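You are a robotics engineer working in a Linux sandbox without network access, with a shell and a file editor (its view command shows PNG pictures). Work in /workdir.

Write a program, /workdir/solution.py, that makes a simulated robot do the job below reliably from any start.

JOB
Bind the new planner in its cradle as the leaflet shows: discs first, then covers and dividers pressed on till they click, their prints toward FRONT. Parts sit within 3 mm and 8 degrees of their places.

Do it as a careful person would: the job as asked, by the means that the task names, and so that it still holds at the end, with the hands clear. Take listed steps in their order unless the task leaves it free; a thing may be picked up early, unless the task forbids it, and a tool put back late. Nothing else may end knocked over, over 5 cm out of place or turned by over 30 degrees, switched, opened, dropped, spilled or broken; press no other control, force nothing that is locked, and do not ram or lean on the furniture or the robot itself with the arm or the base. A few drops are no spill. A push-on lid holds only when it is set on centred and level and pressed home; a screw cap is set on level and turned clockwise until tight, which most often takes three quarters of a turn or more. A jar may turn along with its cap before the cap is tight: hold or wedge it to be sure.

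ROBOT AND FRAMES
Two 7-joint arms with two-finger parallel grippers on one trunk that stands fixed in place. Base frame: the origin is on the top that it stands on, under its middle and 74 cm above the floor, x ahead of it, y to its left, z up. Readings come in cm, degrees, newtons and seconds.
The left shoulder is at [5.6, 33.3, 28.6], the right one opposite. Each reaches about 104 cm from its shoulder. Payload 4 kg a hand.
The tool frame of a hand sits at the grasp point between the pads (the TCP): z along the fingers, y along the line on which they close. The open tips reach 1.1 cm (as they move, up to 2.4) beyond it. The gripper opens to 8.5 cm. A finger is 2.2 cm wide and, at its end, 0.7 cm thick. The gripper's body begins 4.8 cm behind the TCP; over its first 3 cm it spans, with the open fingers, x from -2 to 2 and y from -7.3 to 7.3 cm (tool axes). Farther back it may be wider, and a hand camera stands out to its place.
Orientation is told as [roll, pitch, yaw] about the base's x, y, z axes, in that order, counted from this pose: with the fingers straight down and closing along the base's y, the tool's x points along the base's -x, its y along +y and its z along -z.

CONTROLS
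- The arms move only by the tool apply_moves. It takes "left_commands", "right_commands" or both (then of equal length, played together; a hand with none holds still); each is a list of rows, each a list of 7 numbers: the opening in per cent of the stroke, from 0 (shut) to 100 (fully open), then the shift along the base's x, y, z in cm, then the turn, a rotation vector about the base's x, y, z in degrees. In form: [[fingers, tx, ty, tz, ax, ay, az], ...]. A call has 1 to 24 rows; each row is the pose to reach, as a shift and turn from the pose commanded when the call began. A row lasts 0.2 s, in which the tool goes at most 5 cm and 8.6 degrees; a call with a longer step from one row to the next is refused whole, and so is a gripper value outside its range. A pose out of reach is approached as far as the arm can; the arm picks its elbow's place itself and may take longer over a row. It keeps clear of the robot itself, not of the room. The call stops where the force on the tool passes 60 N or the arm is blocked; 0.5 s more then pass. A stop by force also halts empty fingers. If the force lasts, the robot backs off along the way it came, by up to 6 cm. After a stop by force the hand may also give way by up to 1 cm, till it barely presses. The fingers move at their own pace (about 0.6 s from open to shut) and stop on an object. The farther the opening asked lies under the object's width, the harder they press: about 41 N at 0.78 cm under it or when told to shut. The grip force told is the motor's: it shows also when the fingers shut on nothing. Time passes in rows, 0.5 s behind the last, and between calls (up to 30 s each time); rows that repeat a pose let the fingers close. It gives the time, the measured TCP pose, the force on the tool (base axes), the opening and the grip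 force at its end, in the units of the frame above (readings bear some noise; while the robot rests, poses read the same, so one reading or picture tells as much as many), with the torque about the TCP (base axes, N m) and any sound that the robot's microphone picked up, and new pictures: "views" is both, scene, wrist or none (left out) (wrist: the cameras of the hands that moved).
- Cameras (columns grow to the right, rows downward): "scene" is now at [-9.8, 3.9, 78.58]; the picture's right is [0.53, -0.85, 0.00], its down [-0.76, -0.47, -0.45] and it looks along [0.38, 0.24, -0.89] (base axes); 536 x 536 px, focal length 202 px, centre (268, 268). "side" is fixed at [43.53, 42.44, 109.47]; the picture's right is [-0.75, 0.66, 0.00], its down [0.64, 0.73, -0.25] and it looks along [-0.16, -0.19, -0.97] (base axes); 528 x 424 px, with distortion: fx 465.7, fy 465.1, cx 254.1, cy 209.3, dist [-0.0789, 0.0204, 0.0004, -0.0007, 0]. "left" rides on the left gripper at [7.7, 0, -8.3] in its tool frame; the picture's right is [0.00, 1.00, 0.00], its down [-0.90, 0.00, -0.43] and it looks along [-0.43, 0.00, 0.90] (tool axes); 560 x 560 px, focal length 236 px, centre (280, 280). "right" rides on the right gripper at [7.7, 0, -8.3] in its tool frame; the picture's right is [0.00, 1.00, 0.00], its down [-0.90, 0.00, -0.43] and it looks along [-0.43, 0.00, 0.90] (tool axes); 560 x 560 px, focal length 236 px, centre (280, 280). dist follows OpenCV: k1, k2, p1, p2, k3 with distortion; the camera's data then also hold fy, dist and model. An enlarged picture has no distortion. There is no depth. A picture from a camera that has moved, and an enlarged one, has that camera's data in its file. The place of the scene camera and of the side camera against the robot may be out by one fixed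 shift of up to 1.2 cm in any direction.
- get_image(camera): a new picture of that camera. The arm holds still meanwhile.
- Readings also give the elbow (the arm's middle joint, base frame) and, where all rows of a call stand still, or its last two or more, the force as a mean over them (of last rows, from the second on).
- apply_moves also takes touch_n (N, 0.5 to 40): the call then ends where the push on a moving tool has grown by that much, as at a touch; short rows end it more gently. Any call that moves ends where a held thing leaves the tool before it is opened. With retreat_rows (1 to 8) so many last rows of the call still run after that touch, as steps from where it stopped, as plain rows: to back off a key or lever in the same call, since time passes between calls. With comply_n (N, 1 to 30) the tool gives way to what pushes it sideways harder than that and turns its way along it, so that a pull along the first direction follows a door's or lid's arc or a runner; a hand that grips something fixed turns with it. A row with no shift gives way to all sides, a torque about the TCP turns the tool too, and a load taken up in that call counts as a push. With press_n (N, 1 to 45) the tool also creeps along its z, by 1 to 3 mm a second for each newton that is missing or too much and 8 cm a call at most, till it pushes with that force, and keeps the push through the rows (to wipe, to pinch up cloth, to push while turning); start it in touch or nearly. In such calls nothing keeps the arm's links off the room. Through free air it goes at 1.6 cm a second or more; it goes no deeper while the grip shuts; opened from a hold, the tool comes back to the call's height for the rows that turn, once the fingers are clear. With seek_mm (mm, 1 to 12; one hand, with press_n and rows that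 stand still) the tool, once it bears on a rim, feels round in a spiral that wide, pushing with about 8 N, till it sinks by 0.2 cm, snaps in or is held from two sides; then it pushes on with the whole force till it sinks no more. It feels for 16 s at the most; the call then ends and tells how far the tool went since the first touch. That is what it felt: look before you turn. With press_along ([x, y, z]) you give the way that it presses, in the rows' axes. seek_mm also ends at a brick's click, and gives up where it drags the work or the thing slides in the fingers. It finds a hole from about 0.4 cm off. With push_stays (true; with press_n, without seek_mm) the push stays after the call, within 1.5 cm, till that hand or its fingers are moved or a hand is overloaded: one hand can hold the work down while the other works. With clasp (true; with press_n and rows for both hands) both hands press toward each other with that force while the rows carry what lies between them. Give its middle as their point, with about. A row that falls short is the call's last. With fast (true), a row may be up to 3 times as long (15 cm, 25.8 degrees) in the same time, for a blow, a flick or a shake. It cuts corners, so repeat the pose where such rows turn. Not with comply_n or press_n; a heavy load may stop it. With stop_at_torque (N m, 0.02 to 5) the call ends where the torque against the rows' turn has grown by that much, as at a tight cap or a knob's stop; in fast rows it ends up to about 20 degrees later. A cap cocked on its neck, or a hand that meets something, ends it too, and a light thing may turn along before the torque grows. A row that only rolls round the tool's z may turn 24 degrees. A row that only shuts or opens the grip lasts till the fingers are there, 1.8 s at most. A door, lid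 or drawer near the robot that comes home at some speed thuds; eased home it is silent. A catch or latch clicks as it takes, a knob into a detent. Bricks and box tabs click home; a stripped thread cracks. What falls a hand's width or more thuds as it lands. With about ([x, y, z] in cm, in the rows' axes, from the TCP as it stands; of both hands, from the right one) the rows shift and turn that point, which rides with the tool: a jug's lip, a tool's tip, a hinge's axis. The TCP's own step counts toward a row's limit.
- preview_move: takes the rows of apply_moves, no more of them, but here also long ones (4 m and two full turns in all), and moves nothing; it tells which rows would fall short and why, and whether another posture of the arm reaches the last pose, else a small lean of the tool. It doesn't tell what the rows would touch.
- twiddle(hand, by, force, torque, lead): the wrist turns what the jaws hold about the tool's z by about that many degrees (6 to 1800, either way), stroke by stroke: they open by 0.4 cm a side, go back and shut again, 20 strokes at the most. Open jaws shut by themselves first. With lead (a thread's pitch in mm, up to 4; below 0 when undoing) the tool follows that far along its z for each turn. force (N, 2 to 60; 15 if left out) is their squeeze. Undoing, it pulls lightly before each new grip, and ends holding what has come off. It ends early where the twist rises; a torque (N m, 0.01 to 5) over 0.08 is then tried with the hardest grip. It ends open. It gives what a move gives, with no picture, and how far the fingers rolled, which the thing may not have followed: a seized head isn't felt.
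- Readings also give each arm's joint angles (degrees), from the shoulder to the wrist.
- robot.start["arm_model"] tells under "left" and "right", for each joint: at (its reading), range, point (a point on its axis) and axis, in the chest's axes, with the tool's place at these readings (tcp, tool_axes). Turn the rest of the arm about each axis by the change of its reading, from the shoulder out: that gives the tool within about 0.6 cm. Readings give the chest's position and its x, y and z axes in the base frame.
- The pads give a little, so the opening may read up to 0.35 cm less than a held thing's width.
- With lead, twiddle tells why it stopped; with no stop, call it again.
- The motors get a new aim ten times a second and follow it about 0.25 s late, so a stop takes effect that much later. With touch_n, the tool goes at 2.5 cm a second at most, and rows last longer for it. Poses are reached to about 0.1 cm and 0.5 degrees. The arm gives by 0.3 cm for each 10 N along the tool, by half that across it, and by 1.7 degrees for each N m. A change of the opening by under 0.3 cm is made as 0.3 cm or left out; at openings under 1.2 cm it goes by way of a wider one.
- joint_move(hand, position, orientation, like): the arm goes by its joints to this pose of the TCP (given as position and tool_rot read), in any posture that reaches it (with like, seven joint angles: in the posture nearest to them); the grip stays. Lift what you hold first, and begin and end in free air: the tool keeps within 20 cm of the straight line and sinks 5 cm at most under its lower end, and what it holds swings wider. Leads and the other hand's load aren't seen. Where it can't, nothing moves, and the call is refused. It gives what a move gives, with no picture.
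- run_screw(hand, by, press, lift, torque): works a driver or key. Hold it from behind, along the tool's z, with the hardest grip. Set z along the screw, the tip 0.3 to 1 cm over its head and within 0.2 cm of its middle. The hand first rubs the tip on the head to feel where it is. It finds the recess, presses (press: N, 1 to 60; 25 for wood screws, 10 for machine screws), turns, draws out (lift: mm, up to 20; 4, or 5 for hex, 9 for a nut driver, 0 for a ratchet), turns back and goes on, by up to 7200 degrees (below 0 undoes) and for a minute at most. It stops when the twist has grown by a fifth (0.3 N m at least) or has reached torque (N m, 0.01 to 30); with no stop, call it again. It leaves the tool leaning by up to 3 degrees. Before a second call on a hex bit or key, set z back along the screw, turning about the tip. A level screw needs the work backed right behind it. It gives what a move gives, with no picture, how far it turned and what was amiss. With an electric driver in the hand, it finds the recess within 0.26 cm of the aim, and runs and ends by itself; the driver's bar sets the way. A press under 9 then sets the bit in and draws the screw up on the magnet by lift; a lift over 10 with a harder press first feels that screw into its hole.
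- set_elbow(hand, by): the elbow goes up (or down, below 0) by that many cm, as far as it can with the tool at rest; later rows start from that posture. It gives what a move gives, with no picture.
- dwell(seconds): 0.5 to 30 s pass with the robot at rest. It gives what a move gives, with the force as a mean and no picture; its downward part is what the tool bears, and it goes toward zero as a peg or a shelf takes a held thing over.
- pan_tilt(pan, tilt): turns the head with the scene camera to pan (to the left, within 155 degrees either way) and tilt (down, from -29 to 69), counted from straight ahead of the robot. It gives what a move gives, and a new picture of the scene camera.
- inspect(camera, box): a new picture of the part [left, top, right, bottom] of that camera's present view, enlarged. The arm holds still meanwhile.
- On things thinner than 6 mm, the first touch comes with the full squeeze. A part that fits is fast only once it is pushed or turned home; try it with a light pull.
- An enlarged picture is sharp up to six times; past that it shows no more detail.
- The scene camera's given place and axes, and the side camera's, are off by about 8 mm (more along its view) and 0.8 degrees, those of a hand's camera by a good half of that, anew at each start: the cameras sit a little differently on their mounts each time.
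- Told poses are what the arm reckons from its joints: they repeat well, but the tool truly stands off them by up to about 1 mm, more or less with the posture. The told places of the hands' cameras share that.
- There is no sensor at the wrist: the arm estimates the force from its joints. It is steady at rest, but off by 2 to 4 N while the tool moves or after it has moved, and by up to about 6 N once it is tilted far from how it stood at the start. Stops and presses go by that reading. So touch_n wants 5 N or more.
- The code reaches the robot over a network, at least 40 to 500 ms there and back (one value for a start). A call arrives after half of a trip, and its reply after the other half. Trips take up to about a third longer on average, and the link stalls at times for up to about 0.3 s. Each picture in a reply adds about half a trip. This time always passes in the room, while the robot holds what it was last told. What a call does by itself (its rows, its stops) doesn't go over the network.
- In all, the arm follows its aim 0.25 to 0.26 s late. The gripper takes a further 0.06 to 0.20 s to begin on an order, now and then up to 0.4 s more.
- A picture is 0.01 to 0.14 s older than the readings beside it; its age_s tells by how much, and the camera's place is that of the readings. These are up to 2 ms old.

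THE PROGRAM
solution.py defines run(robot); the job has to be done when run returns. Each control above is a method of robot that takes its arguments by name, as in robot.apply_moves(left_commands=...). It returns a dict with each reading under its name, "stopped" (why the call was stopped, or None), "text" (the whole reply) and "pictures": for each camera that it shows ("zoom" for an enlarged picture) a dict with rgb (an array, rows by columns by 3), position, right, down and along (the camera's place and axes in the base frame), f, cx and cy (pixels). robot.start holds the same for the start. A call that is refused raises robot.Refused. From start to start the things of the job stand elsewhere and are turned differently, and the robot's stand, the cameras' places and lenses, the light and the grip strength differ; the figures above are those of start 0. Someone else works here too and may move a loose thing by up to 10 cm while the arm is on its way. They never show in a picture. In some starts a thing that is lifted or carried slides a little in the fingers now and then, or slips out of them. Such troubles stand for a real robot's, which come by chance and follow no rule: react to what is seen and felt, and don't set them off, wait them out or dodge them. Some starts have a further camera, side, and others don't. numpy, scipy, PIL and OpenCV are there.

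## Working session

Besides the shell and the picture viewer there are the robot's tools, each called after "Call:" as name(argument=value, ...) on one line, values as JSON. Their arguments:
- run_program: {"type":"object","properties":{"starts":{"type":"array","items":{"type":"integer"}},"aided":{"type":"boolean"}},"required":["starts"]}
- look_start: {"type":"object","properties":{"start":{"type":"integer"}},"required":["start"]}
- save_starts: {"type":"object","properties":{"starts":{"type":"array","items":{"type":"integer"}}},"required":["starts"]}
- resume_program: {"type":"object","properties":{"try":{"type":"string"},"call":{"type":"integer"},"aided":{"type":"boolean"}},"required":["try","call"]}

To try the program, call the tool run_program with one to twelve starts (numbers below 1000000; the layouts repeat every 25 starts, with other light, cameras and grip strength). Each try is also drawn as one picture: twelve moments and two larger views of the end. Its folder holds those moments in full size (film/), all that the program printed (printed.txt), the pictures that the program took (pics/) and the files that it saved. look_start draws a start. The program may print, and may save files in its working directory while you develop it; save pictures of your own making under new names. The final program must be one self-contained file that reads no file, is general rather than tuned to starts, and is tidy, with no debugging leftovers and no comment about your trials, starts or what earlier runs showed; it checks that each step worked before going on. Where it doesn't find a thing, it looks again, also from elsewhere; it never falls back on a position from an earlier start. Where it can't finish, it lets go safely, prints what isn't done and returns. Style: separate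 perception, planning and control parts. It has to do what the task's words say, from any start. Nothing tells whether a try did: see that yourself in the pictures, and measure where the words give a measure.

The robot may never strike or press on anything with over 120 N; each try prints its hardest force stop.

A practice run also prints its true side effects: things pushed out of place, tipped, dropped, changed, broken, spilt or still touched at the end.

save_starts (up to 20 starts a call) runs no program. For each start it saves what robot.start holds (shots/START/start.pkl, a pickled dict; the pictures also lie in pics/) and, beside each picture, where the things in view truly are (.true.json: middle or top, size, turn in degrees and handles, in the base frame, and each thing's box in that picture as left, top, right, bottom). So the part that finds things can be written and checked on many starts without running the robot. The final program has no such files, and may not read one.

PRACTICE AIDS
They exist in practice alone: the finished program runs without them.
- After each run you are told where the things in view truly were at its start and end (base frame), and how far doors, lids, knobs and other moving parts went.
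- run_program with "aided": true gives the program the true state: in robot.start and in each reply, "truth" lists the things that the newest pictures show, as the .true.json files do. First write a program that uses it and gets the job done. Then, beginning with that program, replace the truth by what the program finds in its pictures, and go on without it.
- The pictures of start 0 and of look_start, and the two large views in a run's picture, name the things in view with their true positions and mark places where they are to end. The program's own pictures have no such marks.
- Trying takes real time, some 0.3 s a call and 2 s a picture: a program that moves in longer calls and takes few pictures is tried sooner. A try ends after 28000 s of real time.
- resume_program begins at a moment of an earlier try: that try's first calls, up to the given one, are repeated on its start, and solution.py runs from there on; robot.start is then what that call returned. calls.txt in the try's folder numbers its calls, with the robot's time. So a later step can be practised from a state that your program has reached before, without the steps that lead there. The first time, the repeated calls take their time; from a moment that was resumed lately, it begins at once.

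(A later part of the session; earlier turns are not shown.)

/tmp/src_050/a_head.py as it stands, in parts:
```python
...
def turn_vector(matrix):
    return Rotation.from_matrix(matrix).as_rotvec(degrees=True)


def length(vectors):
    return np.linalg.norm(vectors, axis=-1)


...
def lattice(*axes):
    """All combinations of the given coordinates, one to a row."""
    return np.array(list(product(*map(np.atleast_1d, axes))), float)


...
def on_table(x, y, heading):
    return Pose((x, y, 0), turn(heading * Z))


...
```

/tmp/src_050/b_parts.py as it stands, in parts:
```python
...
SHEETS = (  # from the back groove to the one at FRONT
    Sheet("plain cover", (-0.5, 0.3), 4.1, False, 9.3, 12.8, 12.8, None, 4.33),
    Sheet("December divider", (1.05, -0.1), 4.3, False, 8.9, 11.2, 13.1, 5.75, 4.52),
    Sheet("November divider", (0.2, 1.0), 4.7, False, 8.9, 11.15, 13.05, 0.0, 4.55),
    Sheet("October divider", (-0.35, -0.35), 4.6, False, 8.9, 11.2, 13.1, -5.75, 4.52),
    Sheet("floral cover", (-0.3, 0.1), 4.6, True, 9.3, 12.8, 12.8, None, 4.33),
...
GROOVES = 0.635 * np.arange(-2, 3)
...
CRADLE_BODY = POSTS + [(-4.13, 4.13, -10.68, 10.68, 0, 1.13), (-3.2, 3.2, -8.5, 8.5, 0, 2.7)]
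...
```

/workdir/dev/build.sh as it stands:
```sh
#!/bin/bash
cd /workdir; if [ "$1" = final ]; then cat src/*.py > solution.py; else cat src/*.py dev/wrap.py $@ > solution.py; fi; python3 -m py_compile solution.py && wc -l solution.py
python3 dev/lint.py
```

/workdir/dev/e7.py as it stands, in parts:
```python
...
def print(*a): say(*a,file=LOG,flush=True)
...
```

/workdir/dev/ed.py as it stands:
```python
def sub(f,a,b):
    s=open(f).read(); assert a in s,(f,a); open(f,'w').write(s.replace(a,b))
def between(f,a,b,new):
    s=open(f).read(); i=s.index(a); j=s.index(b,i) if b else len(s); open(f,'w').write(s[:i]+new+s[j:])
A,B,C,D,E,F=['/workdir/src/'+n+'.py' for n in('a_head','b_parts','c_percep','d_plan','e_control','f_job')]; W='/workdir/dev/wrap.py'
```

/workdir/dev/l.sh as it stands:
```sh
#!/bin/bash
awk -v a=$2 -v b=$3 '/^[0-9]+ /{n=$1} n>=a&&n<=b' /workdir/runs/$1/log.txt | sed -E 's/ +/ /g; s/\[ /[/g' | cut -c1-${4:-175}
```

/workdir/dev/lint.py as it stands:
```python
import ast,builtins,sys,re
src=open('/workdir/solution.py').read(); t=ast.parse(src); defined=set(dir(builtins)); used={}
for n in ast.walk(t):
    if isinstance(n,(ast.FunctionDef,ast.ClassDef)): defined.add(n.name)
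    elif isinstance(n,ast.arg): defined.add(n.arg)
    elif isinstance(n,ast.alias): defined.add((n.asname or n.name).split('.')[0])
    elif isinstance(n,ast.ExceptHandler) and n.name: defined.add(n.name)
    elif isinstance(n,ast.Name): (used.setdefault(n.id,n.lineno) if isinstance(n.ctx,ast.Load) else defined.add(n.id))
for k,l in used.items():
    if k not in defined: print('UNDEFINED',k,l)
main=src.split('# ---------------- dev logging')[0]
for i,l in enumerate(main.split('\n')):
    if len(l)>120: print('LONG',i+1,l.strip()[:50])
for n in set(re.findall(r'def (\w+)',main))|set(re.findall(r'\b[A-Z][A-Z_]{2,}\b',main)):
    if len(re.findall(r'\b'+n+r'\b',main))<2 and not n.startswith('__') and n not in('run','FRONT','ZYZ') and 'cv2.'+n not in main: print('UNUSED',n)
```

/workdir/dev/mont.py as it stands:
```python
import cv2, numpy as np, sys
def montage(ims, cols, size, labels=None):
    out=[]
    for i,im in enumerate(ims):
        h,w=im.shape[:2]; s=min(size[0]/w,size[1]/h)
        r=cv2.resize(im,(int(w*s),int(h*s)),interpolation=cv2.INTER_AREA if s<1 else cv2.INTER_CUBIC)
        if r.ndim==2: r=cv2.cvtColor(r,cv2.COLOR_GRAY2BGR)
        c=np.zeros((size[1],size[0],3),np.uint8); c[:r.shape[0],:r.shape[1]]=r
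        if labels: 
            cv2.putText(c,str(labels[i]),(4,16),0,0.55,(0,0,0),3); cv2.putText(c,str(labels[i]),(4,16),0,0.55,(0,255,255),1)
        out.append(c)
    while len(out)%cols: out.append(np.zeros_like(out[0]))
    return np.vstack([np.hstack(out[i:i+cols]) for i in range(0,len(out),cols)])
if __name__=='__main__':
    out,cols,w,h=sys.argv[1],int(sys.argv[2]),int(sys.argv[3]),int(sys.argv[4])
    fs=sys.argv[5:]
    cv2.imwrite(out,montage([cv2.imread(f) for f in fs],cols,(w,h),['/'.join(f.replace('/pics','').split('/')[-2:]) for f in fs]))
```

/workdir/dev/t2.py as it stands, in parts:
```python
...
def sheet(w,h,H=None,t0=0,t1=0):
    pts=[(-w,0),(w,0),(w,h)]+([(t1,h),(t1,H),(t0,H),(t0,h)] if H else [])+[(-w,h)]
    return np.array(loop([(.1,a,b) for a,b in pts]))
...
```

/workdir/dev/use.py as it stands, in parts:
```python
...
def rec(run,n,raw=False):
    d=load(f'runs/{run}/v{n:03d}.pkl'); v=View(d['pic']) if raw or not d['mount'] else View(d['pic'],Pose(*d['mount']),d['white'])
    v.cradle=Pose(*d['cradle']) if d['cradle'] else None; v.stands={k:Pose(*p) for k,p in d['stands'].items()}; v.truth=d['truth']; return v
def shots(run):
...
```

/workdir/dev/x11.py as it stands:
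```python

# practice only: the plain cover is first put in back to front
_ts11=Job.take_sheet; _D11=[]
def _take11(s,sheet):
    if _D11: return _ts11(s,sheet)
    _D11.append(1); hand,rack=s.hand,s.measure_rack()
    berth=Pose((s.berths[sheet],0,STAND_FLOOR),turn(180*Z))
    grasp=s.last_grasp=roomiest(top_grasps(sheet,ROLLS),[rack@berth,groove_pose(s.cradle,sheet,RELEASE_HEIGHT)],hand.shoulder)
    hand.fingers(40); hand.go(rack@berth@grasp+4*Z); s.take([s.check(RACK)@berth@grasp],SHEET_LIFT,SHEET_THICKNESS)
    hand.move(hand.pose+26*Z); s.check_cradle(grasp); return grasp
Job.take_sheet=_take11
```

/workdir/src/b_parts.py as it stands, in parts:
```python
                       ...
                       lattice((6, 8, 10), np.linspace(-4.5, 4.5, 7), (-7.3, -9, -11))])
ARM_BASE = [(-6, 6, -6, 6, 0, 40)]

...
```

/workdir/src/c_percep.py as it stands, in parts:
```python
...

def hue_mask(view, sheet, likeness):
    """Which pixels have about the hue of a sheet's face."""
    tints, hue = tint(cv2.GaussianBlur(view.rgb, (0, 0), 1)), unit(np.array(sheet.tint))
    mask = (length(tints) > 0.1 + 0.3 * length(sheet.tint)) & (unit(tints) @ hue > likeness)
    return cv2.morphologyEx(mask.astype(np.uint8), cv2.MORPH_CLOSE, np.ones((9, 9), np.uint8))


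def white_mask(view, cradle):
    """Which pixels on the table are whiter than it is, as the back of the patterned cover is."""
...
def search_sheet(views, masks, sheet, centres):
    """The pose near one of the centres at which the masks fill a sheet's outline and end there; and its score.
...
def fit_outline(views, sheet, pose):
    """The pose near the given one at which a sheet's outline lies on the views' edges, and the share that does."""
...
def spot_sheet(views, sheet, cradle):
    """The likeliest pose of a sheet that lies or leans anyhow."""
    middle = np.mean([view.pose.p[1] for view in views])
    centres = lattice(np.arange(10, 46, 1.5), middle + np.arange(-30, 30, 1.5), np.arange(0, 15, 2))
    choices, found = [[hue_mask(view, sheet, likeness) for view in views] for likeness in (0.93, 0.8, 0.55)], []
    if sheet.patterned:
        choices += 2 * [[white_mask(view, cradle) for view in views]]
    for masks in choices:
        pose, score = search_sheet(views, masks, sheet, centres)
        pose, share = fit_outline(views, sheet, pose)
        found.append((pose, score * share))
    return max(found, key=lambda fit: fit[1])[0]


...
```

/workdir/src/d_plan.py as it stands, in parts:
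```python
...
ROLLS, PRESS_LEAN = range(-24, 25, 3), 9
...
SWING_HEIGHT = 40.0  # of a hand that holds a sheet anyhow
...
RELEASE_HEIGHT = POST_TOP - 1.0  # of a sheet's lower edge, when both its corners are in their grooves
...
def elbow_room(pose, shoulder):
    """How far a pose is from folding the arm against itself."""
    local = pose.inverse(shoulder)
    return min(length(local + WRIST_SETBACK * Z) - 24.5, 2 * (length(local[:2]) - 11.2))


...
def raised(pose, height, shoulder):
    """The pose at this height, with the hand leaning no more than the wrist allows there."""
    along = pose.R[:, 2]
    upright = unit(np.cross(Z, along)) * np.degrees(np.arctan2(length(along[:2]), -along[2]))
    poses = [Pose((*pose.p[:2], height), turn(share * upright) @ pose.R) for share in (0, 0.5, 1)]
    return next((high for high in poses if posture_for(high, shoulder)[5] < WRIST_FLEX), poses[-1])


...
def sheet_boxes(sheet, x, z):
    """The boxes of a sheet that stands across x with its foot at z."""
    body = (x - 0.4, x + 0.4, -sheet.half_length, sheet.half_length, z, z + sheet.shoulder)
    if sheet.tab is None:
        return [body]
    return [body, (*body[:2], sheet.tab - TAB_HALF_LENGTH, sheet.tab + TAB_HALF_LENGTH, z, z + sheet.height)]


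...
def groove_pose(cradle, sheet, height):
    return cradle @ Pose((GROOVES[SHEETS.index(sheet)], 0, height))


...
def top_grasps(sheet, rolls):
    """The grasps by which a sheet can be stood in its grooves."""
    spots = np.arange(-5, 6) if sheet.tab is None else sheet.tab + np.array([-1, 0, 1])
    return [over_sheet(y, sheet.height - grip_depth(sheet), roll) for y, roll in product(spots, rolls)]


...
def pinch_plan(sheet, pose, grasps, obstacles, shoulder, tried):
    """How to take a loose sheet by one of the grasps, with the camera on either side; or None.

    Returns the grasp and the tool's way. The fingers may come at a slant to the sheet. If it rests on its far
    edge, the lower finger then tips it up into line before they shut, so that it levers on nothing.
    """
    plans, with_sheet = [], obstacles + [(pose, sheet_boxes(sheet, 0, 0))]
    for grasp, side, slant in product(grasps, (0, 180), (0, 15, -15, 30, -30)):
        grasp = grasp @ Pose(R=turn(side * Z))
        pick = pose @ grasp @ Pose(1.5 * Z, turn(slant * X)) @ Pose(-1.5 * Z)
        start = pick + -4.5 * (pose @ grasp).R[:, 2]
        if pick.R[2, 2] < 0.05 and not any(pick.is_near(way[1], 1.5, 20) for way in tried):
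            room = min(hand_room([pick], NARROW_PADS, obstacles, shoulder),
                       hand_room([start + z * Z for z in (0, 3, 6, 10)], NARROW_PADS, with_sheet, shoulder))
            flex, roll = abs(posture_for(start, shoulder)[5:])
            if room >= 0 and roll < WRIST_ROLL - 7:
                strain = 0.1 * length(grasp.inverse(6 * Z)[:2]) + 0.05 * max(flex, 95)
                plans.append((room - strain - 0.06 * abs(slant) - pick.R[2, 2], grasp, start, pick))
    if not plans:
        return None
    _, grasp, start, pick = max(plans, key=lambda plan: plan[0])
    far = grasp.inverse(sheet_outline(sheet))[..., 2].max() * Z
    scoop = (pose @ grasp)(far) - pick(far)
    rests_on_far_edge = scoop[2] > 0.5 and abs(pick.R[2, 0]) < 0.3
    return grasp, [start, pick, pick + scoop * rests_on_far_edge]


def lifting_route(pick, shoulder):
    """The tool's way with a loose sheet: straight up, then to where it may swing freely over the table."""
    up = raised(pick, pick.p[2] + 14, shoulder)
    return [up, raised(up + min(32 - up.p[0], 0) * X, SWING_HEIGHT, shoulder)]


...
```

Call:
run_program(starts=[2,9], aided=true)

```text
start 2: the program ran to its end; ended at 1599 s after 861 calls; force stops 1, the hardest at 60 N; side effects: none; picture: runs/057_start2/film.png
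truly, at the start (base frame, cm): binding cradle middle [18.0, -27.0, 3.6], turned 90.0 degrees; gold binding disc middle [26.1, -51.3, 3.0], turned 180.0 degrees; red binding disc middle [26.1, -64.8, 3.0], turned 180.0 degrees; gold binding disc middle [18.1, -53.5, 3.0], turned 180.0 degrees; red binding disc middle [18.1, -58.0, 3.0], turned 180.0 degrees; gold binding disc middle [26.1, -60.3, 3.0], turned 180.0 degrees; red binding disc middle [26.1, -55.8, 3.0], turned 180.0 degrees; gold binding disc middle [18.1, -62.5, 3.0], turned 180.0 degrees; plain cover middle [26.0, 3.8, 7.2], turned 81.0 degrees; december divider middle [17.7, 5.1, 7.4], turned 81.0 degrees; november divider middle [29.8, 3.1, 7.3], turned 81.0 degrees; october divider middle [13.2, 5.9, 7.4], turned 81.0 degrees; floral cover middle [21.9, 4.4, 7.2], turned 81.0 degrees; disc board middle [22.0, -58.0, 1.0], turned 90.0 degrees
truly, at the end (base frame, cm): binding cradle middle [18.0, -27.0, 3.6], turned 90.0 degrees; gold binding disc middle [18.0, -34.6, 3.4], turned 0.0 degrees; red binding disc middle [17.9, -27.0, 3.4], turned 0.0 degrees; gold binding disc middle [17.8, -29.5, 3.4], turned 180.0 degrees; red binding disc middle [17.8, -21.9, 3.4], turned 0.0 degrees; gold binding disc middle [17.9, -19.3, 3.4], turned 0.0 degrees; red binding disc middle [17.8, -32.1, 3.4], turned 0.0 degrees; gold binding disc middle [18.0, -24.5, 3.4], turned 0.0 degrees; plain cover middle [16.6, -27.0, 10.6], turned -90.0 degrees; december divider middle [17.7, 5.1, 7.4], turned 81.0 degrees; november divider middle [29.8, 3.1, 7.3], turned 81.0 degrees; october divider middle [13.2, 5.9, 7.4], turned 81.0 degrees; floral cover middle [21.9, 4.4, 7.2], turned 81.0 degrees
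Stopped, since the plain cover couldn't be pressed on. Not done: plain cover, December divider, November divider, October divider, floral cover.

start 9: the program ran to its end; ended at 1403 s after 863 calls; force stops 1, the hardest at 60 N; side effects: none; picture: runs/057_start9/film.png
truly, at the start (base frame, cm): binding cradle middle [18.0, 33.0, 3.6], turned 90.0 degrees; gold binding disc middle [25.5, 9.7, 3.0], turned -172.0 degrees; red binding disc middle [27.4, -3.7, 3.0], turned -172.0 degrees; gold binding disc middle [17.9, 6.4, 3.0], turned -172.0 degrees; red binding disc middle [18.5, 1.9, 3.0], turned -172.0 degrees; gold binding disc middle [26.7, 0.8, 3.0], turned -172.0 degrees; red binding disc middle [26.1, 5.2, 3.0], turned -172.0 degrees; gold binding disc middle [19.1, -2.5, 3.0], turned -172.0 degrees; plain cover middle [25.9, 63.5, 7.2], turned 81.0 degrees; december divider middle [17.6, 64.9, 7.4], turned 81.0 degrees; november divider middle [29.7, 62.9, 7.3], turned 81.0 degrees; october divider middle [13.1, 65.6, 7.4], turned 81.0 degrees; floral cover middle [21.7, 64.2, 7.2], turned 81.0 degrees; disc board middle [22.4, 2.5, 1.0], turned 98.0 degrees; cover rack middle [21.6, 64.2, 1.7], turned 81.0 degrees; binding leaflet middle [-12.5, 37.1, 13.3], turned 97.0 degrees
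truly, at the end (base frame, cm): binding cradle middle [18.0, 33.0, 3.6], turned 90.0 degrees; gold binding disc middle [17.9, 25.4, 3.4], turned 0.0 degrees; red binding disc middle [17.9, 38.1, 3.4], turned 180.0 degrees; gold binding disc middle [17.9, 30.5, 3.4], turned -180.0 degrees; red binding disc middle [18.0, 33.0, 3.4], turned -180.0 degrees; gold binding disc middle [17.9, 40.6, 3.4], turned 0.0 degrees; red binding disc middle [17.9, 27.9, 3.4], turned 0.0 degrees; gold binding disc middle [17.9, 35.6, 3.4], turned -180.0 degrees; plain cover middle [16.8, 33.0, 10.8], turned -90.0 degrees; december divider middle [17.6, 64.9, 7.4], turned 81.0 degrees; november divider middle [29.7, 62.9, 7.3], turned 81.0 degrees; october divider middle [13.1, 65.6, 7.4], turned 81.0 degrees; floral cover middle [21.7, 64.2, 7.2], turned 81.0 degrees
Stopped, since the plain cover couldn't be pressed on. Not done: plain cover, December divider, November divider, October divider, floral cover.
```

```bash
cd /workdir; dev/r.sh 057; grep "fit_loose\|spot_sheet" runs/057_start2/log.txt | head -6| sed -E 's/ +/ /g' | cut -c1-170; grep -n "60 N\|passed" runs/057_start2/log.txt | sed -E 's/ +/ /g'| cut -c1-330 | head -3
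```

```text
== 057_start2 213:None 227:None 243:None 253:None [260 !!Blocked the fingers don't hold it] 307:None 321:None 337:None 347:None [354 !!Blocked the fingers don't hold it] 401:None 415:None 431:None 441:None [448 !!Blocked the fingers don't hold it] 495:None 509:None 525:None 537:None [544 !!Blocked the fingers don't hold it] 591:None 605:None 621:None 633:None [640 !!Blocked the fingers don't hold it] 687:None 701:None 717:None 727:None [734 !!Blocked the fingers don't hold it] 781:None 795:None 811:None 821:None [828 !!Blocked the fingers don't hold it] [856 !!Trouble the plain cover couldn't be pressed on] END 1598.9
== 057_start9 213:None 229:None 245:None [260 !!Blocked the fingers don't hold it] 307:None 323:None 339:None 349:None [356 !!Blocked the fingers don't hold it] 403:None 419:None 435:None [450 !!Blocked the fingers don't hold it] 497:None 513:None 529:None [544 !!Blocked the fingers don't hold it] 591:None 607:None 623:None 633:None [640 !!Blocked the fingers don't hold it] 687:None 703:None 719:None 729:None [736 !!Blocked the fingers don't hold it] 783:None 799:None 815:None [830 !!Blocked the fingers don't hold it] [858 !!Trouble the plain cover couldn't be pressed on] END 1403.2
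 * spot_sheet <[ 11.09 -31.58 11.84] [ -41.37 -102.94 -90.51]> 
 * fit_loose_sheet None None
 * spot_sheet <[ 12.36 -22.46 12.66] [ 83.45 -71.76 127.56]> 
 * fit_loose_sheet None None
 * spot_sheet <[ 5.88 -26.36 11.32] [ 89.01 -91.92 82.73]> 
 * fit_loose_sheet None None
268:192 press_sheet r 359.7 [16.94, -28.0, 19.0] [-9.4, -2.8, -89.7] F [-3.6, -1.6, -0.1] gap 0.0 q [ 28 -9 5 140 0 59 68] STOP row 12 (right hand): the force on the tool passed stops so far: 1, the hardest at 60 N
269:193 press_sheet r 361.1 [17.32, -28.0, 21.05] [-9.1, -2.8, -89.7] F [-0.8, -2.0, -2.8] gap 0.0 q [ 28 -11 5 137 0 64 67] stops so far: 1, the hardest at 60 N
270:194 press_sheet r 362.6 [21.14, -28.05, 27.5] [-8.7, -3.0, -89.2] F [-1.7, -1.3, -2.1] gap 0.0 q [ 27 -12 7 124 1 77 70] stops so far: 1, the hardest at 60 N
```

```bash
cd /workdir; cat > /tmp/w.py <<'P'
exec(open('dev/use.py').read())
run='057_start2'
ns=[n for n,s,w,t in shots(run) if 194<n<254 and w=='look_round']; print(ns)
ims=[]
for n in ns[:4]+[n for n in ns if 227<n<237][:4]:
    v=rec(run,n); m=hue_mask(v,SHEETS[0],.93)
    im=v.rgb[...,::-1].clip(0,255).astype(np.uint8).copy(); cs,_=cv2.findContours(m,cv2.RETR_LIST,cv2.CHAIN_APPROX_NONE); cv2.drawContours(im,cs,-1,(255,0,255),1); ims.append(cv2.resize(im,(380,380)))
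cv2.imwrite('/tmp/m1.png',np.vstack([np.hstack(ims[:4]),np.hstack(ims[4:])]))
P
python3 /tmp/w.py
```

```text
[199, 201, 203, 205, 207, 209, 211, 213, 215, 217, 219, 221, 223, 225, 227, 229, 231, 233, 235, 237, 239, 241, 243, 245, 247, 249, 251, 253]
```

View /tmp/m1.png

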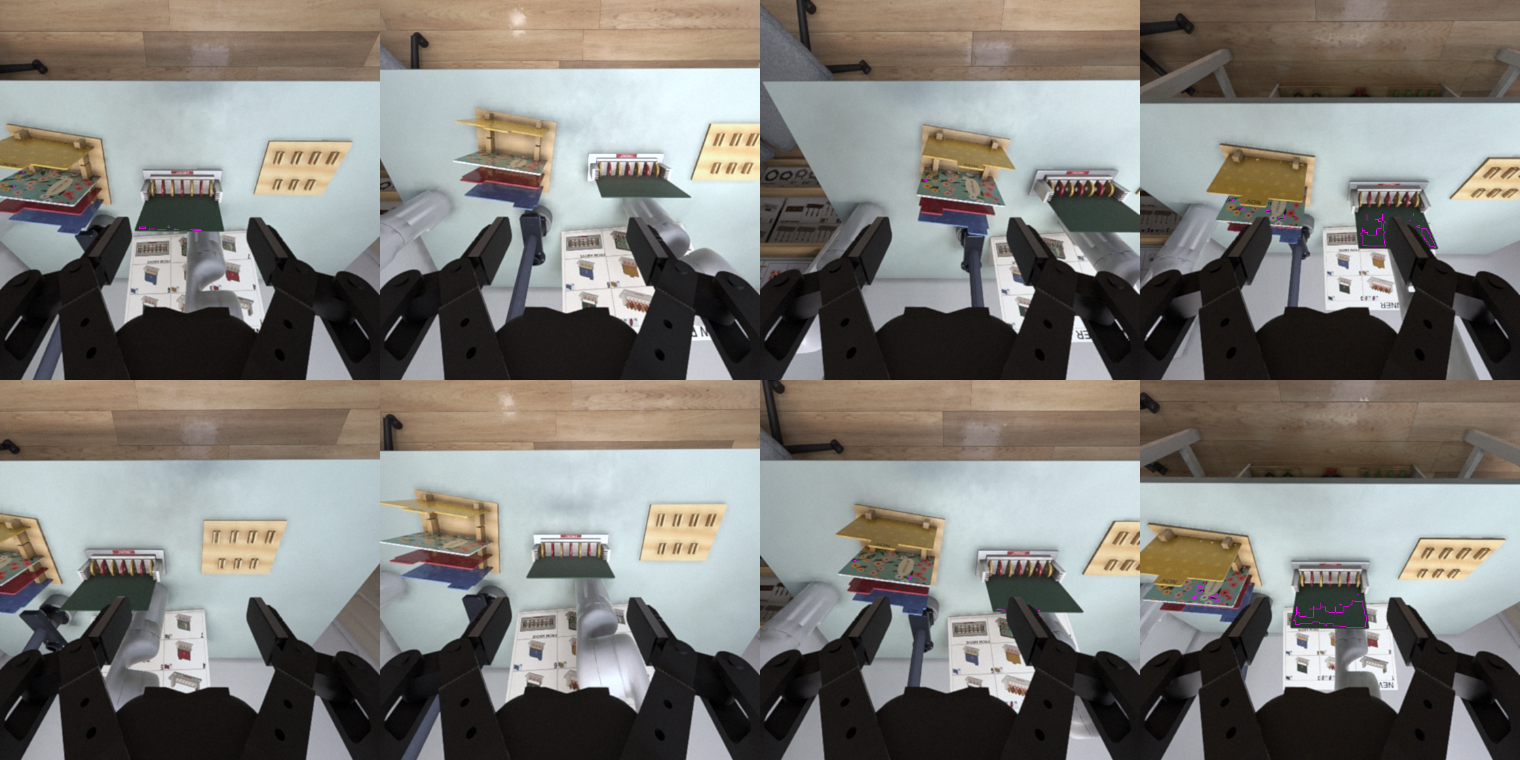

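```bash
cd /workdir; python3 - <<'P'
exec(open('dev/ed.py').read())
sub(C,'''def hue_mask(view, sheet, likeness):
    """Which pixels have about the hue of a sheet's face."""''','''def hue_mask(view, sheet, likeness, strength):
    """Which pixels have about the hue of a sheet's face, and some share of its strength."""''')
sub(C,"0.1 + 0.3 * length(sheet.tint)","0.1 + strength * length(sheet.tint)")
sub(C,'''    choices, found = [[hue_mask(view, sheet, likeness) for view in views] for likeness in (0.93, 0.8, 0.55)], []
''','''    choices, found = [[hue_mask(view, sheet, *limits) for view in views]
                      for limits in ((0.93, 0.3), (0.8, 0.3), (0.55, 0.3), (0.9, 0.05), (0.75, 0.1))], []
''')
P
cat dev/evsheet.py
```

```text
exec(open('dev/use.py').read())
from multiprocessing import Pool
cv2.setNumThreads(1)
def cases(run):
    f=f'/tmp/cases_{run}.pkl'
    if os.path.exists(f): return load(f)
    out=[]; L=open(f'runs/{run}/log.txt').read()
    for n,side,who,tool in shots(run):
        if who!='watch_sheet': continue
        m=re.search(rf'\n{n} inspect.*\n.*\n.*\n.*name_sheet (\w+ \w+)',L)
        if not m: continue
        k=[s.name for s in SHEETS].index(m[1]); v=rec(run,n)
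        T=[t for t in v.truth or [] if m[1].lower() in t['name']]; C=[t for t in v.truth or [] if 'cradle' in t['name']]
        if T and C and abs(T[0]['centre'][0]-C[0]['centre'][0]-GROOVES[k])<.3 and register(v,CRADLE,v.cradle): out.append((n,k,v.pose.p,v.pose.R,np.array(T[0]['centre'])-np.array(C[0]['centre'])*(1,1,0)))
    pickle.dump(out,open(f,'wb')); return out
def one(run):
    rng=np.random.default_rng(1); out=[]
    for n,k,p,R,T in cases(run):
        v=rec(run,n); v.pose=Pose(p,R); c=v.cradle; v.rgb/=measure_white(v,c); s=SHEETS[k]
        for amp in (0.1,0.5,1):
            e=c@Pose((GROOVES[k],T[1]+amp*rng.uniform(-.8,.8),T[2]-s.height/2+amp*rng.uniform(-.3,1)))@about_middle(s,Pose(R=turn(amp*rng.uniform(-6,6)*X)))
            f=fit_sheet(v,s,e,c); d=(c.inverse@f)(s.height/2*Z)-T if f else np.full(3,9.)
            out.append((run,n,k,amp,d[1],d[2]))
    return out
runs=[d[5:] for p in sys.argv[1:] for d in sorted(glob.glob(f'runs/{p}*'))]
with Pool(2) as p: R=[x for r in p.imap(one,runs) for x in r]
for k in range(5):
    d=np.array([r[4:] for r in R if r[2]==k]); med=np.median(d,0); bad=abs(d-med).max(1)>.25
    print(k,len(d),med,d[~bad].std(0),'bad',bad.sum(),[f'{r[0][9:]}/{r[1]}/{r[3]}:{r[4]:.1f},{r[5]:.1f}' for r,b in zip([r for r in R if r[2]==k],bad) if b][:12])
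```

```bash
cd /workdir; cat > dev/evspot.py <<'P'
exec(open('dev/use.py').read())
from multiprocessing import Pool
cv2.setNumThreads(1)
def cases(run):
    out=[]; gi=[]; k=0; snapped=False
    for l in open(f'runs/{run}/log.txt'):
        m=re.match(r'(\d+) (\w+) (\w+)? ?(\w+)?',l)
        if m and m[2]=='get_image' and m[4]=='look_round': gi.append(int(m[1]))
        elif m and m[2] not in('look_round',): gi=[]
        if 'snap' in l: k+=1
        if '* spot_sheet' in l and k<5: out.append((run,k,list(gi)))
    return out
LIM=eval(sys.argv[1])
def one(c):
    run,k,ns=c; s=SHEETS[k]; vs=[rec(run,n) for n in ns]
    T=[t['centre'] for v in vs for t in v.truth or [] if s.name.lower() in t['name']]
    if not T or len(vs)<3 or T[0][2]<-1: return None
    middle=np.mean([v.pose.p[1] for v in vs]); centres=lattice(np.arange(10,46,1.5),middle+np.arange(-30,30,1.5),np.arange(0,15,2)); res=[]
    ch=[[hue_mask(v,s,*l) for v in vs] for l in LIM]+([[white_mask(v,v.cradle) for v in vs]] if s.patterned else [])
    for masks in ch:
        pose,score=search_sheet(vs,masks,s,centres); pose,share=fit_outline(vs,s,pose)
        res.append((score*share,length(pose(s.height/2*Z)-T[0])))
    return run,k,ns[0],res,T[0]
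C=[]
for p in sys.argv[2:]:
    for d in sorted(glob.glob(f'runs/{p}*')):
        c=cases(d[5:]); C+=c[:4] if '057' in d else [x for i,x in enumerate(c) if x[1]==0 or i%3==0]
print(len(C),flush=True)
with Pool(2) as p: R=[r for r in p.imap(one,C) if r]
pickle.dump(R,open('/tmp/evspot.pkl','wb'))
n=len(LIM)
for sel in [[i] for i in range(n)]+[[0,1,2],[0,1,2,3],[0,1,2,4],[0,2,3],list(range(n))]:
    bad=[(r[0],r[1],r[2]) for r in R if max([r[3][i] for i in sel]+r[3][n:])[1]>1.5]
    print(sel,len(R),len(bad),bad if len(sel)==n else '')
P
time OMP_NUM_THREADS=1 python3 dev/evspot.py "[(0.93, 0.3), (0.8, 0.3), (0.55, 0.3), (0.9, 0.05), (0.75, 0.1)]" 057 056 051 038
```

```text
56
[0] 50 18 
[1] 50 15 
[2] 50 15 
[3] 50 12 
[4] 50 13 
[0, 1, 2] 50 14 
[0, 1, 2, 3] 50 8 
[0, 1, 2, 4] 50 7 
[0, 2, 3] 50 8 
[0, 1, 2, 3, 4] 50 8 [('057_start2', 0, 245), ('057_start9', 0, 247), ('038_start1', 2, 508), ('038_start6', 1, 266), ('038_start6', 1, 334), ('038_start6', 1, 402), ('038_start6', 1, 470), ('038_start6', 1, 538)]
real	1m34.138s
user	2m57.283s
sys	0m6.828s
```

```bash
cd /workdir; dev/build.sh dev/x11.py
```

```text
1727 solution.py
```

Call:
run_program(starts=[2,9], aided=true)

```text
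start 2: the program ran to its end; ended at 656 s after 332 calls; force stops 1, the hardest at 60 N; side effects: pl disc4 on the floor; picture: runs/058_start2/film.png
truly, at the start (base frame, cm): binding cradle middle [18.0, -27.0, 3.6], turned 90.0 degrees; gold binding disc middle [26.1, -51.3, 3.0], turned 180.0 degrees; red binding disc middle [26.1, -64.8, 3.0], turned 180.0 degrees; gold binding disc middle [18.1, -53.5, 3.0], turned 180.0 degrees; red binding disc middle [18.1, -58.0, 3.0], turned 180.0 degrees; gold binding disc middle [26.1, -60.3, 3.0], turned 180.0 degrees; red binding disc middle [26.1, -55.8, 3.0], turned 180.0 degrees; gold binding disc middle [18.1, -62.5, 3.0], turned 180.0 degrees; plain cover middle [26.0, 3.8, 7.2], turned 81.0 degrees; december divider middle [17.7, 5.1, 7.4], turned 81.0 degrees; november divider middle [29.8, 3.1, 7.3], turned 81.0 degrees; october divider middle [13.2, 5.9, 7.4], turned 81.0 degrees; floral cover middle [21.9, 4.4, 7.2], turned 81.0 degrees; disc board middle [22.0, -58.0, 1.0], turned 90.0 degrees
truly, at the end (base frame, cm): binding cradle middle [14.9, -29.3, 3.6], turned 103.0 degrees; gold binding disc middle [16.7, -36.8, 3.4], turned 13.0 degrees; red binding disc middle [14.8, -29.3, 3.4], turned -167.0 degrees; gold binding disc middle [15.5, -31.8, 3.4], turned -167.0 degrees; red binding disc middle [13.9, -24.3, 3.4], turned 12.0 degrees; gold binding disc middle [233.3, -17.1, -71.8], turned 170.0 degrees; red binding disc middle [16.0, -34.3, 3.4], turned -167.0 degrees; gold binding disc middle [14.4, -26.8, 3.4], turned -168.0 degrees; plain cover middle [31.1, -29.3, 0.1], turned -49.0 degrees; december divider middle [17.7, 5.1, 7.4], turned 81.0 degrees;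 november divider middle [29.8, 3.1, 7.3], turned 81.0 degrees; october divider middle [13.2, 5.9, 7.4], turned 81.0 degrees; floral cover middle [21.9, 4.4, 7.2], turned 81.0 degrees
Stopped, since a disc is missing. Not done: gold disc 7, plain cover, December divider, November divider, October divider, floral cover.

start 9: the program ran to its end; ended at 489 s after 284 calls; force stops 0; side effects: pl disc5 on the floor; picture: runs/058_start9/film.png
truly, at the start (base frame, cm): binding cradle middle [18.0, 33.0, 3.6], turned 90.0 degrees; gold binding disc middle [25.5, 9.7, 3.0], turned -172.0 degrees; red binding disc middle [27.4, -3.7, 3.0], turned -172.0 degrees; gold binding disc middle [17.9, 6.4, 3.0], turned -172.0 degrees; red binding disc middle [18.5, 1.9, 3.0], turned -172.0 degrees; gold binding disc middle [26.7, 0.8, 3.0], turned -172.0 degrees; red binding disc middle [26.1, 5.2, 3.0], turned -172.0 degrees; gold binding disc middle [19.1, -2.5, 3.0], turned -172.0 degrees; plain cover middle [25.9, 63.5, 7.2], turned 81.0 degrees; december divider middle [17.6, 64.9, 7.4], turned 81.0 degrees; november divider middle [29.7, 62.9, 7.3], turned 81.0 degrees; october divider middle [13.1, 65.6, 7.4], turned 81.0 degrees; floral cover middle [21.7, 64.2, 7.2], turned 81.0 degrees; disc board middle [22.4, 2.5, 1.0], turned 98.0 degrees; cover rack middle [21.6, 64.2, 1.7], turned 81.0 degrees; binding leaflet middle [-12.5, 37.1, 13.3], turned 97.0 degrees
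truly, at the end (base frame, cm): binding cradle middle [15.8, 32.5, 3.6], turned 85.0 degrees; gold binding disc middle [15.3, 24.9, 3.4], turned -5.0 degrees; red binding disc middle [16.2, 37.6, 3.4], turned 175.0 degrees; gold binding disc middle [15.6, 30.0, 3.4], turned 175.0 degrees; red binding disc middle [15.8, 32.5, 3.4], turned 175.0 degrees; gold binding disc middle [16.3, 40.1, 3.4], turned -5.0 degrees; red binding disc middle [135.3, 35.2, -71.8], turned 11.0 degrees; gold binding disc middle [15.9, 35.0, 3.4], turned -5.0 degrees; plain cover middle [31.6, 33.2, 0.1], turned -69.0 degrees; december divider middle [17.6, 64.9, 7.4], turned 81.0 degrees; november divider middle [29.7, 62.9, 7.3], turned 81.0 degrees; october divider middle [13.1, 65.6, 7.4], turned 81.0 degrees; floral cover middle [21.7, 64.2, 7.2], turned 81.0 degrees
Stopped, since a disc is missing. Not done: red disc 2, plain cover, December divider, November divider, October divider, floral cover.
```

```bash
cd /workdir; dev/build.sh final; dev/r.sh 058; dev/l.sh 058_start9 213 224 230; dev/l.sh 058_start2 213 224 150
```

```text
1656 solution.py

== 058_start2 213:(17,-27,10.6 nz-0.0) pinch-30 [222 !!Moved the cradle or its discs have been knocked] 258:disc[16.7, -35.5, 4.1, 0.58] [328 !!Trouble a disc is missing] END 655.7
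== 058_start9 213:(17,33,10.8 nz-0.0) pinch-30 [222 !!Moved the cradle or its discs have been knocked] [280 !!Trouble a disc is missing] END 489.1
213 inspect left look_round 
 * fit_loose_sheet <[16.97 33.04 4.38] [1.75 -0. -179.95]> mid [16.84 33.04 10.77] n [-1. -0. -0.02] up [-0.02 0. 1. ] share 0.80 TRUE [([16.8, 33.0, 10.8], 0)]
 * pinch_plan (<[0. 2.73 13.37] [117.56 117.56 -18.62]> (<[17.38 28.98 21.85] [121.92 -111.59 -48.46]> <[17.46 30.37 17.57] [121.92 -111.59 -48.46]> <[17.46 30.37 17.57] [121.92 -111.59 -48.46]>)) slant -30
214 lift_sheet l 362.3 [44.01, 32.99, 26.0] [0.0, -24.9, 180.0] F [-1.2, 0.0, -0.4] gap 2.34 q [-1 31 -1 79 0 95 0]
215 lift_sheet J l 366.1 [17.37, 28.98, 25.96] [28.6, -17.9, 90.6] F [-1.1, 2.3, -3.3] gap 2.34 q [21 5 -3 121 2 87 59]
216 lift_sheet l 367.2 [17.26, 28.95, 21.86] [29.1, -18.3, 90.0] F [-0.5, 1.8, -2.3] gap 2.34 q [22 10 -4 126 3 78 58]
217 take l 370.0 [17.46, 30.38, 17.6] [29.0, -18.1, 90.5] F [-2.1, 0.8, -2.6] gap 2.34 q [22 15 0 130 4 68 60]
218 take l 371.5 [17.59, 30.33, 17.65] [27.9, -17.8, 90.0] F [0.3, -0.7, -0.7] gap 1.12 q [23 14 0 131 4 68 60]
219 lift_sheet l 374.9 [17.43, 30.34, 39.99] [14.7, -9.1, 93.6] F [-0.4, 1.0, -2.2] gap 0.24 q [20 -15 1 104 3 108 66] heard: thud, thud, thud
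220 check_cradle J l 382.1 [27.07, 35.74, 39.98] [-0.1, -18.0, -90.1] F [-0.1, -1.1, -1.6] gap 0.24 q [-30 -10 1 101 -15 98 -60] the left upper arm leant on something, up to 5 N
221 check_cradle l 383.7 [26.99, 35.65, 25.08] [-0.1, -18.0, -90.1] F [-1.2, -2.9, -1.8] gap 0.24 q [-29 -4 1 124 -16 70 -52]
222 inspect left check_cradle 
 * fit_fixture None 0.52 
 !! Moved the cradle or its discs have been knocked ['bind_sheet', 'retrieve_sheet', 'check_cradle']
223 make_room r 387.4 [42.53, -11.5, 26.47] [0.2, -35.0, 145.2] F [2.0, 0.3, -0.1] gap 8.5 q [10 34 -4 78 -23 92 -45]
224 let_go l 389.1 [26.98, 35.71, 42.0] [-0.1, -18.0, -89.9] F [1.1, -0.1, -2.3] gap 0.24 q [-28 -10 2 97 -16 101 -62]
213 inspect right look_round 
 * fit_loose_sheet <[16.95 -26.92 4.17] [-2.23 0.09 179.93]> mid [16.79 -26.91 10.57] n [-1. 0. -0.02] up [-0.02 0. 1. ] share 0.75 TRUE [([16.8, -27.
 * pinch_plan (<[0. 1.49 13.33] [120.95 120.95 -12.71]> (<[17.26 -29.28 21.72] [118.57 -111.93 -41.34]> <[17.37 -28.35 17.31] [118.57 -111.93 -41.34]>
214 lift_sheet r 410.9 [43.98, -26.93, 26.02] [0.1, -24.9, 179.9] F [-2.0, 0.6, 1.0] gap 2.36 q [8 31 1 78 -3 95 -6] stops so far: 1, the hardest at 6
215 lift_sheet J r 415.6 [17.23, -29.28, 26.02] [28.4, -12.1, 90.5] F [-0.5, -1.8, -1.1] gap 2.36 q [0 0 5 125 -8 85 -79] stops so far: 1, the hardest
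216 lift_sheet r 416.8 [17.25, -29.37, 21.72] [28.8, -11.8, 89.9] F [-0.8, -2.5, -0.2] gap 2.36 q [0 5 5 130 -9 75 -78] stops so far: 1, the hardest a
217 take r 419.9 [17.35, -28.38, 17.3] [28.6, -12.2, 90.5] F [-0.3, -1.0, -0.1] gap 2.36 q [-3 12 -1 134 -10 64 -77] stops so far: 1, the hardest at 6
218 take r 421.5 [17.58, -28.41, 17.37] [27.4, -12.0, 90.3] F [1.3, -1.7, 0.6] gap 1.08 q [-3 11 0 134 -10 64 -77] stops so far: 1, the hardest at 60 
219 lift_sheet r 425.2 [17.38, -28.43, 39.98] [28.4, -12.2, 90.5] F [-1.7, -1.9, -4.4] gap 0.24 q [-3 -7 0 104 -10 112 -85] stops so far: 1, the harde
220 check_cradle J r 433.4 [27.08, -25.52, 39.97] [0.1, -12.0, -90.1] F [-2.7, -0.9, -2.0] gap 0.24 q [31 -8 -2 98 10 96 58] heard: thud, thud stops s
221 check_cradle r 435.3 [27.11, -25.58, 25.05] [0.1, -12.0, -90.1] F [-1.7, -1.5, -0.4] gap 0.24 q [30 -3 -3 122 11 68 52] stops so far: 1, the harde
222 inspect right check_cradle 
 * fit_fixture None 0.41 
 !! Moved the cradle or its discs have been knocked ['bind_sheet', 'retrieve_sheet', 'check_cradle']
223 make_room l 438.6 [42.49, 17.3, 26.59] [0.1, -35.0, -145.5] F [0.0, 1.1, 1.2] gap 8.52 q [5 32 -2 81 -21 94 -38] stops so far: 1, the hardest at 6
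224 let_go r 440.5 [27.13, -25.49, 41.98] [-0.3, -11.9, -89.9] F [-1.6, -1.8, -3.7] gap 0.24 q [30 -8 -2 94 10 100 59] stops so far: 1, the hardest at
```

```bash
cd /workdir; grep "leant\|struck\|rammed\|touch.* something" runs/0[2-5]*/log.txt | sed -E 's/ +/ /g; s/F \[[^]]*\] gap [0-9.]+//; s/runs.//; s/.log.txt//' | cut -c1-220 | tail -20; cat > /tmp/w.py <<'P'
exec(open('dev/use.py').read())
for y in(23,33,-32,-27):
  for half in (6,4.3):
    c=on_table(18,y,0); sh=np.array([5.6,33.3*np.sign(y),28.6]); row=[]
    for k,s in enumerate(SHEETS):
      for f in (0,180)[:1+(k==0)]:
        groove=groove_pose(c,s,RELEASE_HEIGHT); fit=[g for g in top_grasps(s,ROLLS[::2]) if elbow_room(groove@g,sh)>1]
        bound=[b for t,x in zip(SHEETS[:k],GROOVES) for b in sheet_boxes(t,x,t.seat)]
        obs=[(on_table(*sh[:2],0),[(-half,half,-half,half,0,40)]),(c,CRADLE_BODY+bound)]; pose=groove_pose(c,s,s.seat)@on_table(0,0,f)
        p=pinch_plan(s,pose,fit,obs,sh,[]); row.append(p and round(turn_vector((pose@p[0]).R.T@p[1][1].R)[0]))
    print(y,half,row)
P
python3 /tmp/w.py
```

```text
058_start9:220 check_cradle J l 382.1 [27.07, 35.74, 39.98] [-0.1, -18.0, -90.1]  q [-30 -10 1 101 -15 98 -60] the left upper arm leant on something, up to 5 N
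23 6 [0, 0, None, None, None, None]
23 4.3 [0, 0, None, None, None, None]
33 6 [30, -30, None, None, None, None]
33 4.3 [0, 0, None, None, None, None]
-32 6 [0, 0, None, None, None, None]
-32 4.3 [0, 0, None, None, None, None]
-27 6 [0, -30, None, None, None, None]
-27 4.3 [0, -15, None, None, None, None]
```

```bash
cd /workdir; python3 - <<'P'
exec(open('dev/ed.py').read())
sub(B,"ARM_BASE = [(-6, 6, -6, 6, 0, 40)]","ARM_BASE = [(-4.3, 4.3, -5, 5, 0, 40)]")
sub(D,'''    Returns the grasp and the tool's way. The fingers may come at a slant to the sheet. If it rests on its far
    edge, the lower finger then tips it up into line before they shut, so that it levers on nothing.
''','''    Returns the grasp and the tool's way. The fingers may come at a slant to a sheet that isn't held upright. If it
    rests on its far edge, the lower finger then tips it up into line before they shut, so that it levers on nothing.
''')
sub(D,'''    for grasp, side, slant in product(grasps, (0, 180), (0, 15, -15, 30, -30)):
''','''    slants = (0, 4, -4) if abs(pose.R[2, 0]) < 0.15 else (0, 15, -15, 30, -30)
    for grasp, side, slant in product(grasps, (0, 180), slants):
''')
sub(D,"raised(up + min(32 - up.p[0], 0) * X, SWING_HEIGHT, shoulder)","raised(up + (np.clip(up.p[0], 27, 32) - up.p[0]) * X, SWING_HEIGHT, shoulder)")
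P
python3 /tmp/w.py | grep 4.3; dev/build.sh dev/x11.py
```

```text
23 4.3 [0, 0, None, None, None, None]
33 4.3 [0, 0, None, None, None, None]
-32 4.3 [0, 0, None, None, None, None]
-27 4.3 [0, -4, None, None, None, None]
1728 solution.py
```

Call:
run_program(starts=[2,9], aided=true)

```text
start 2: the program ran to its end; ended at 932 s after 455 calls; force stops 0; side effects: none; picture: runs/059_start2/film.png
truly, at the start (base frame, cm): binding cradle middle [18.0, -27.0, 3.6], turned 90.0 degrees; gold binding disc middle [26.1, -51.3, 3.0], turned 180.0 degrees; red binding disc middle [26.1, -64.8, 3.0], turned 180.0 degrees; gold binding disc middle [18.1, -53.5, 3.0], turned 180.0 degrees; red binding disc middle [18.1, -58.0, 3.0], turned 180.0 degrees; gold binding disc middle [26.1, -60.3, 3.0], turned 180.0 degrees; red binding disc middle [26.1, -55.8, 3.0], turned 180.0 degrees; gold binding disc middle [18.1, -62.5, 3.0], turned 180.0 degrees; plain cover middle [26.0, 3.8, 7.2], turned 81.0 degrees; december divider middle [17.7, 5.1, 7.4], turned 81.0 degrees; november divider middle [29.8, 3.1, 7.3], turned 81.0 degrees; october divider middle [13.2, 5.9, 7.4], turned 81.0 degrees; floral cover middle [21.9, 4.4, 7.2], turned 81.0 degrees; disc board middle [22.0, -58.0, 1.0], turned 90.0 degrees
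truly, at the end (base frame, cm): binding cradle middle [18.0, -27.0, 3.6], turned 90.0 degrees; gold binding disc middle [18.1, -34.6, 3.4], turned 1.0 degrees; red binding disc middle [17.8, -27.0, 3.4], turned 0.0 degrees; gold binding disc middle [18.1, -29.6, 3.4], turned -180.0 degrees; red binding disc middle [18.1, -21.9, 3.4], turned 180.0 degrees; gold binding disc middle [17.9, -19.4, 3.4], turned 0.0 degrees; red binding disc middle [18.0, -32.1, 3.4], turned -180.0 degrees; gold binding disc middle [18.0, -24.5, 3.4], turned -180.0 degrees; plain cover middle [16.8, -27.0, 10.7], turned 90.0 degrees; december divider middle [17.4, -27.0, 11.1], turned 90.0 degrees; november divider middle [18.0, -27.0, 11.1], turned 90.0 degrees; october divider middle [18.6, -27.0, 11.1], turned 90.0 degrees; floral cover middle [19.2, -27.0, 10.7], turned 90.0 degrees

start 9: the program ran to its end; ended at 643 s after 353 calls; force stops 2, the hardest at 60 N; side effects: none; picture: runs/059_start9/film.png
truly, at the start (base frame, cm): binding cradle middle [18.0, 33.0, 3.6], turned 90.0 degrees; gold binding disc middle [25.5, 9.7, 3.0], turned -172.0 degrees; red binding disc middle [27.4, -3.7, 3.0], turned -172.0 degrees; gold binding disc middle [17.9, 6.4, 3.0], turned -172.0 degrees; red binding disc middle [18.5, 1.9, 3.0], turned -172.0 degrees; gold binding disc middle [26.7, 0.8, 3.0], turned -172.0 degrees; red binding disc middle [26.1, 5.2, 3.0], turned -172.0 degrees; gold binding disc middle [19.1, -2.5, 3.0], turned -172.0 degrees; plain cover middle [25.9, 63.5, 7.2], turned 81.0 degrees; december divider middle [17.6, 64.9, 7.4], turned 81.0 degrees; november divider middle [29.7, 62.9, 7.3], turned 81.0 degrees; october divider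 middle [13.1, 65.6, 7.4], turned 81.0 degrees; floral cover middle [21.7, 64.2, 7.2], turned 81.0 degrees; disc board middle [22.4, 2.5, 1.0], turned 98.0 degrees; cover rack middle [21.6, 64.2, 1.7], turned 81.0 degrees; binding leaflet middle [-12.5, 37.1, 13.3], turned 97.0 degrees
truly, at the end (base frame, cm): binding cradle middle [18.0, 33.0, 3.6], turned 90.0 degrees; gold binding disc middle [17.9, 25.4, 3.4], turned 0.0 degrees; red binding disc middle [17.9, 38.0, 3.4], turned 0.0 degrees; gold binding disc middle [18.1, 30.4, 3.4], turned -179.0 degrees; red binding disc middle [18.0, 33.0, 3.4], turned -180.0 degrees; gold binding disc middle [17.9, 40.6, 3.4], turned 0.0 degrees; red binding disc middle [18.2, 27.9, 3.4], turned -180.0 degrees; gold binding disc middle [17.9, 35.5, 3.4], turned 0.0 degrees; plain cover middle [16.8, 33.0, 10.7], turned 90.0 degrees; december divider middle [17.4, 33.0, 11.1], turned 90.0 degrees; november divider middle [18.0, 33.0, 11.1], turned 90.0 degrees; october divider middle [18.6, 33.0, 11.1], turned 90.0 degrees; floral cover middle [19.2, 33.0, 10.7], turned 90.0 degrees
```

```bash
cd /workdir; cp -r src /tmp/src_059; dev/r.sh 059; grep -h "^# " dev/x*.py | cut -c1-120; python3 - <<'P'
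import glob,re
from collections import Counter
c=Counter()
for d in sorted(glob.glob('/workdir/runs/0[2-5]*')):
    try: t=open(d+'/log.txt').read().split('\n')
    except: continue
    for l in t:
        m=re.match(r'(\d+) (\w+) +J? ?[lr] [\d.]+ (\[.*?\])',l)
        if m and 'left the tool' in l:
            c[m[2]]+=1
            if m[2]=='insert_sheet': print(d[14:],m[1],m[3])
print(c)
P
```

```text
== 059_start2 213:(17,-27,10.6 nz-0.0) pinch0 245:(32,-27,0.1 nz1.0) slide 268:(37,-27,0.1 nz1.0) slide 291:(37,-28,0.1 nz1.0) slide 314:(39,-28,0.1 nz1.0) pinch-15 SNAP SNAP SNAP SNAP SNAP END 931.4
== 059_start9 213:(17,33,10.6 nz0.0) pinch0 SNAP SNAP SNAP SNAP SNAP END 642.8
# practice only: lets every disc go early on its way, to see how it lands
# practice only: the plain cover is first put in back to front
# practice only: lets discs go on their way, to make strays
# practice only: lets a sheet go on its way, and photographs where it lands
# practice only: every sheet is let go once on its way; no discs, no pressing
# practice only: stands in for the co-worker by sliding the cradle elsewhere
# practice only: lets a sheet go on its way
038_start1 459 [22.92, 33.16, 23.53]
050_start148 252 [23.43, 27.15, 25.33]
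Counter({'set_disc': 21, 'take_sheet': 11, 'stand_disc': 7, 'slide_sheet': 5, 'let_go': 2, 'insert_sheet': 2, 'take': 1, '_drop': 1, '_all': 1, 'lift_sheet': 1})
```

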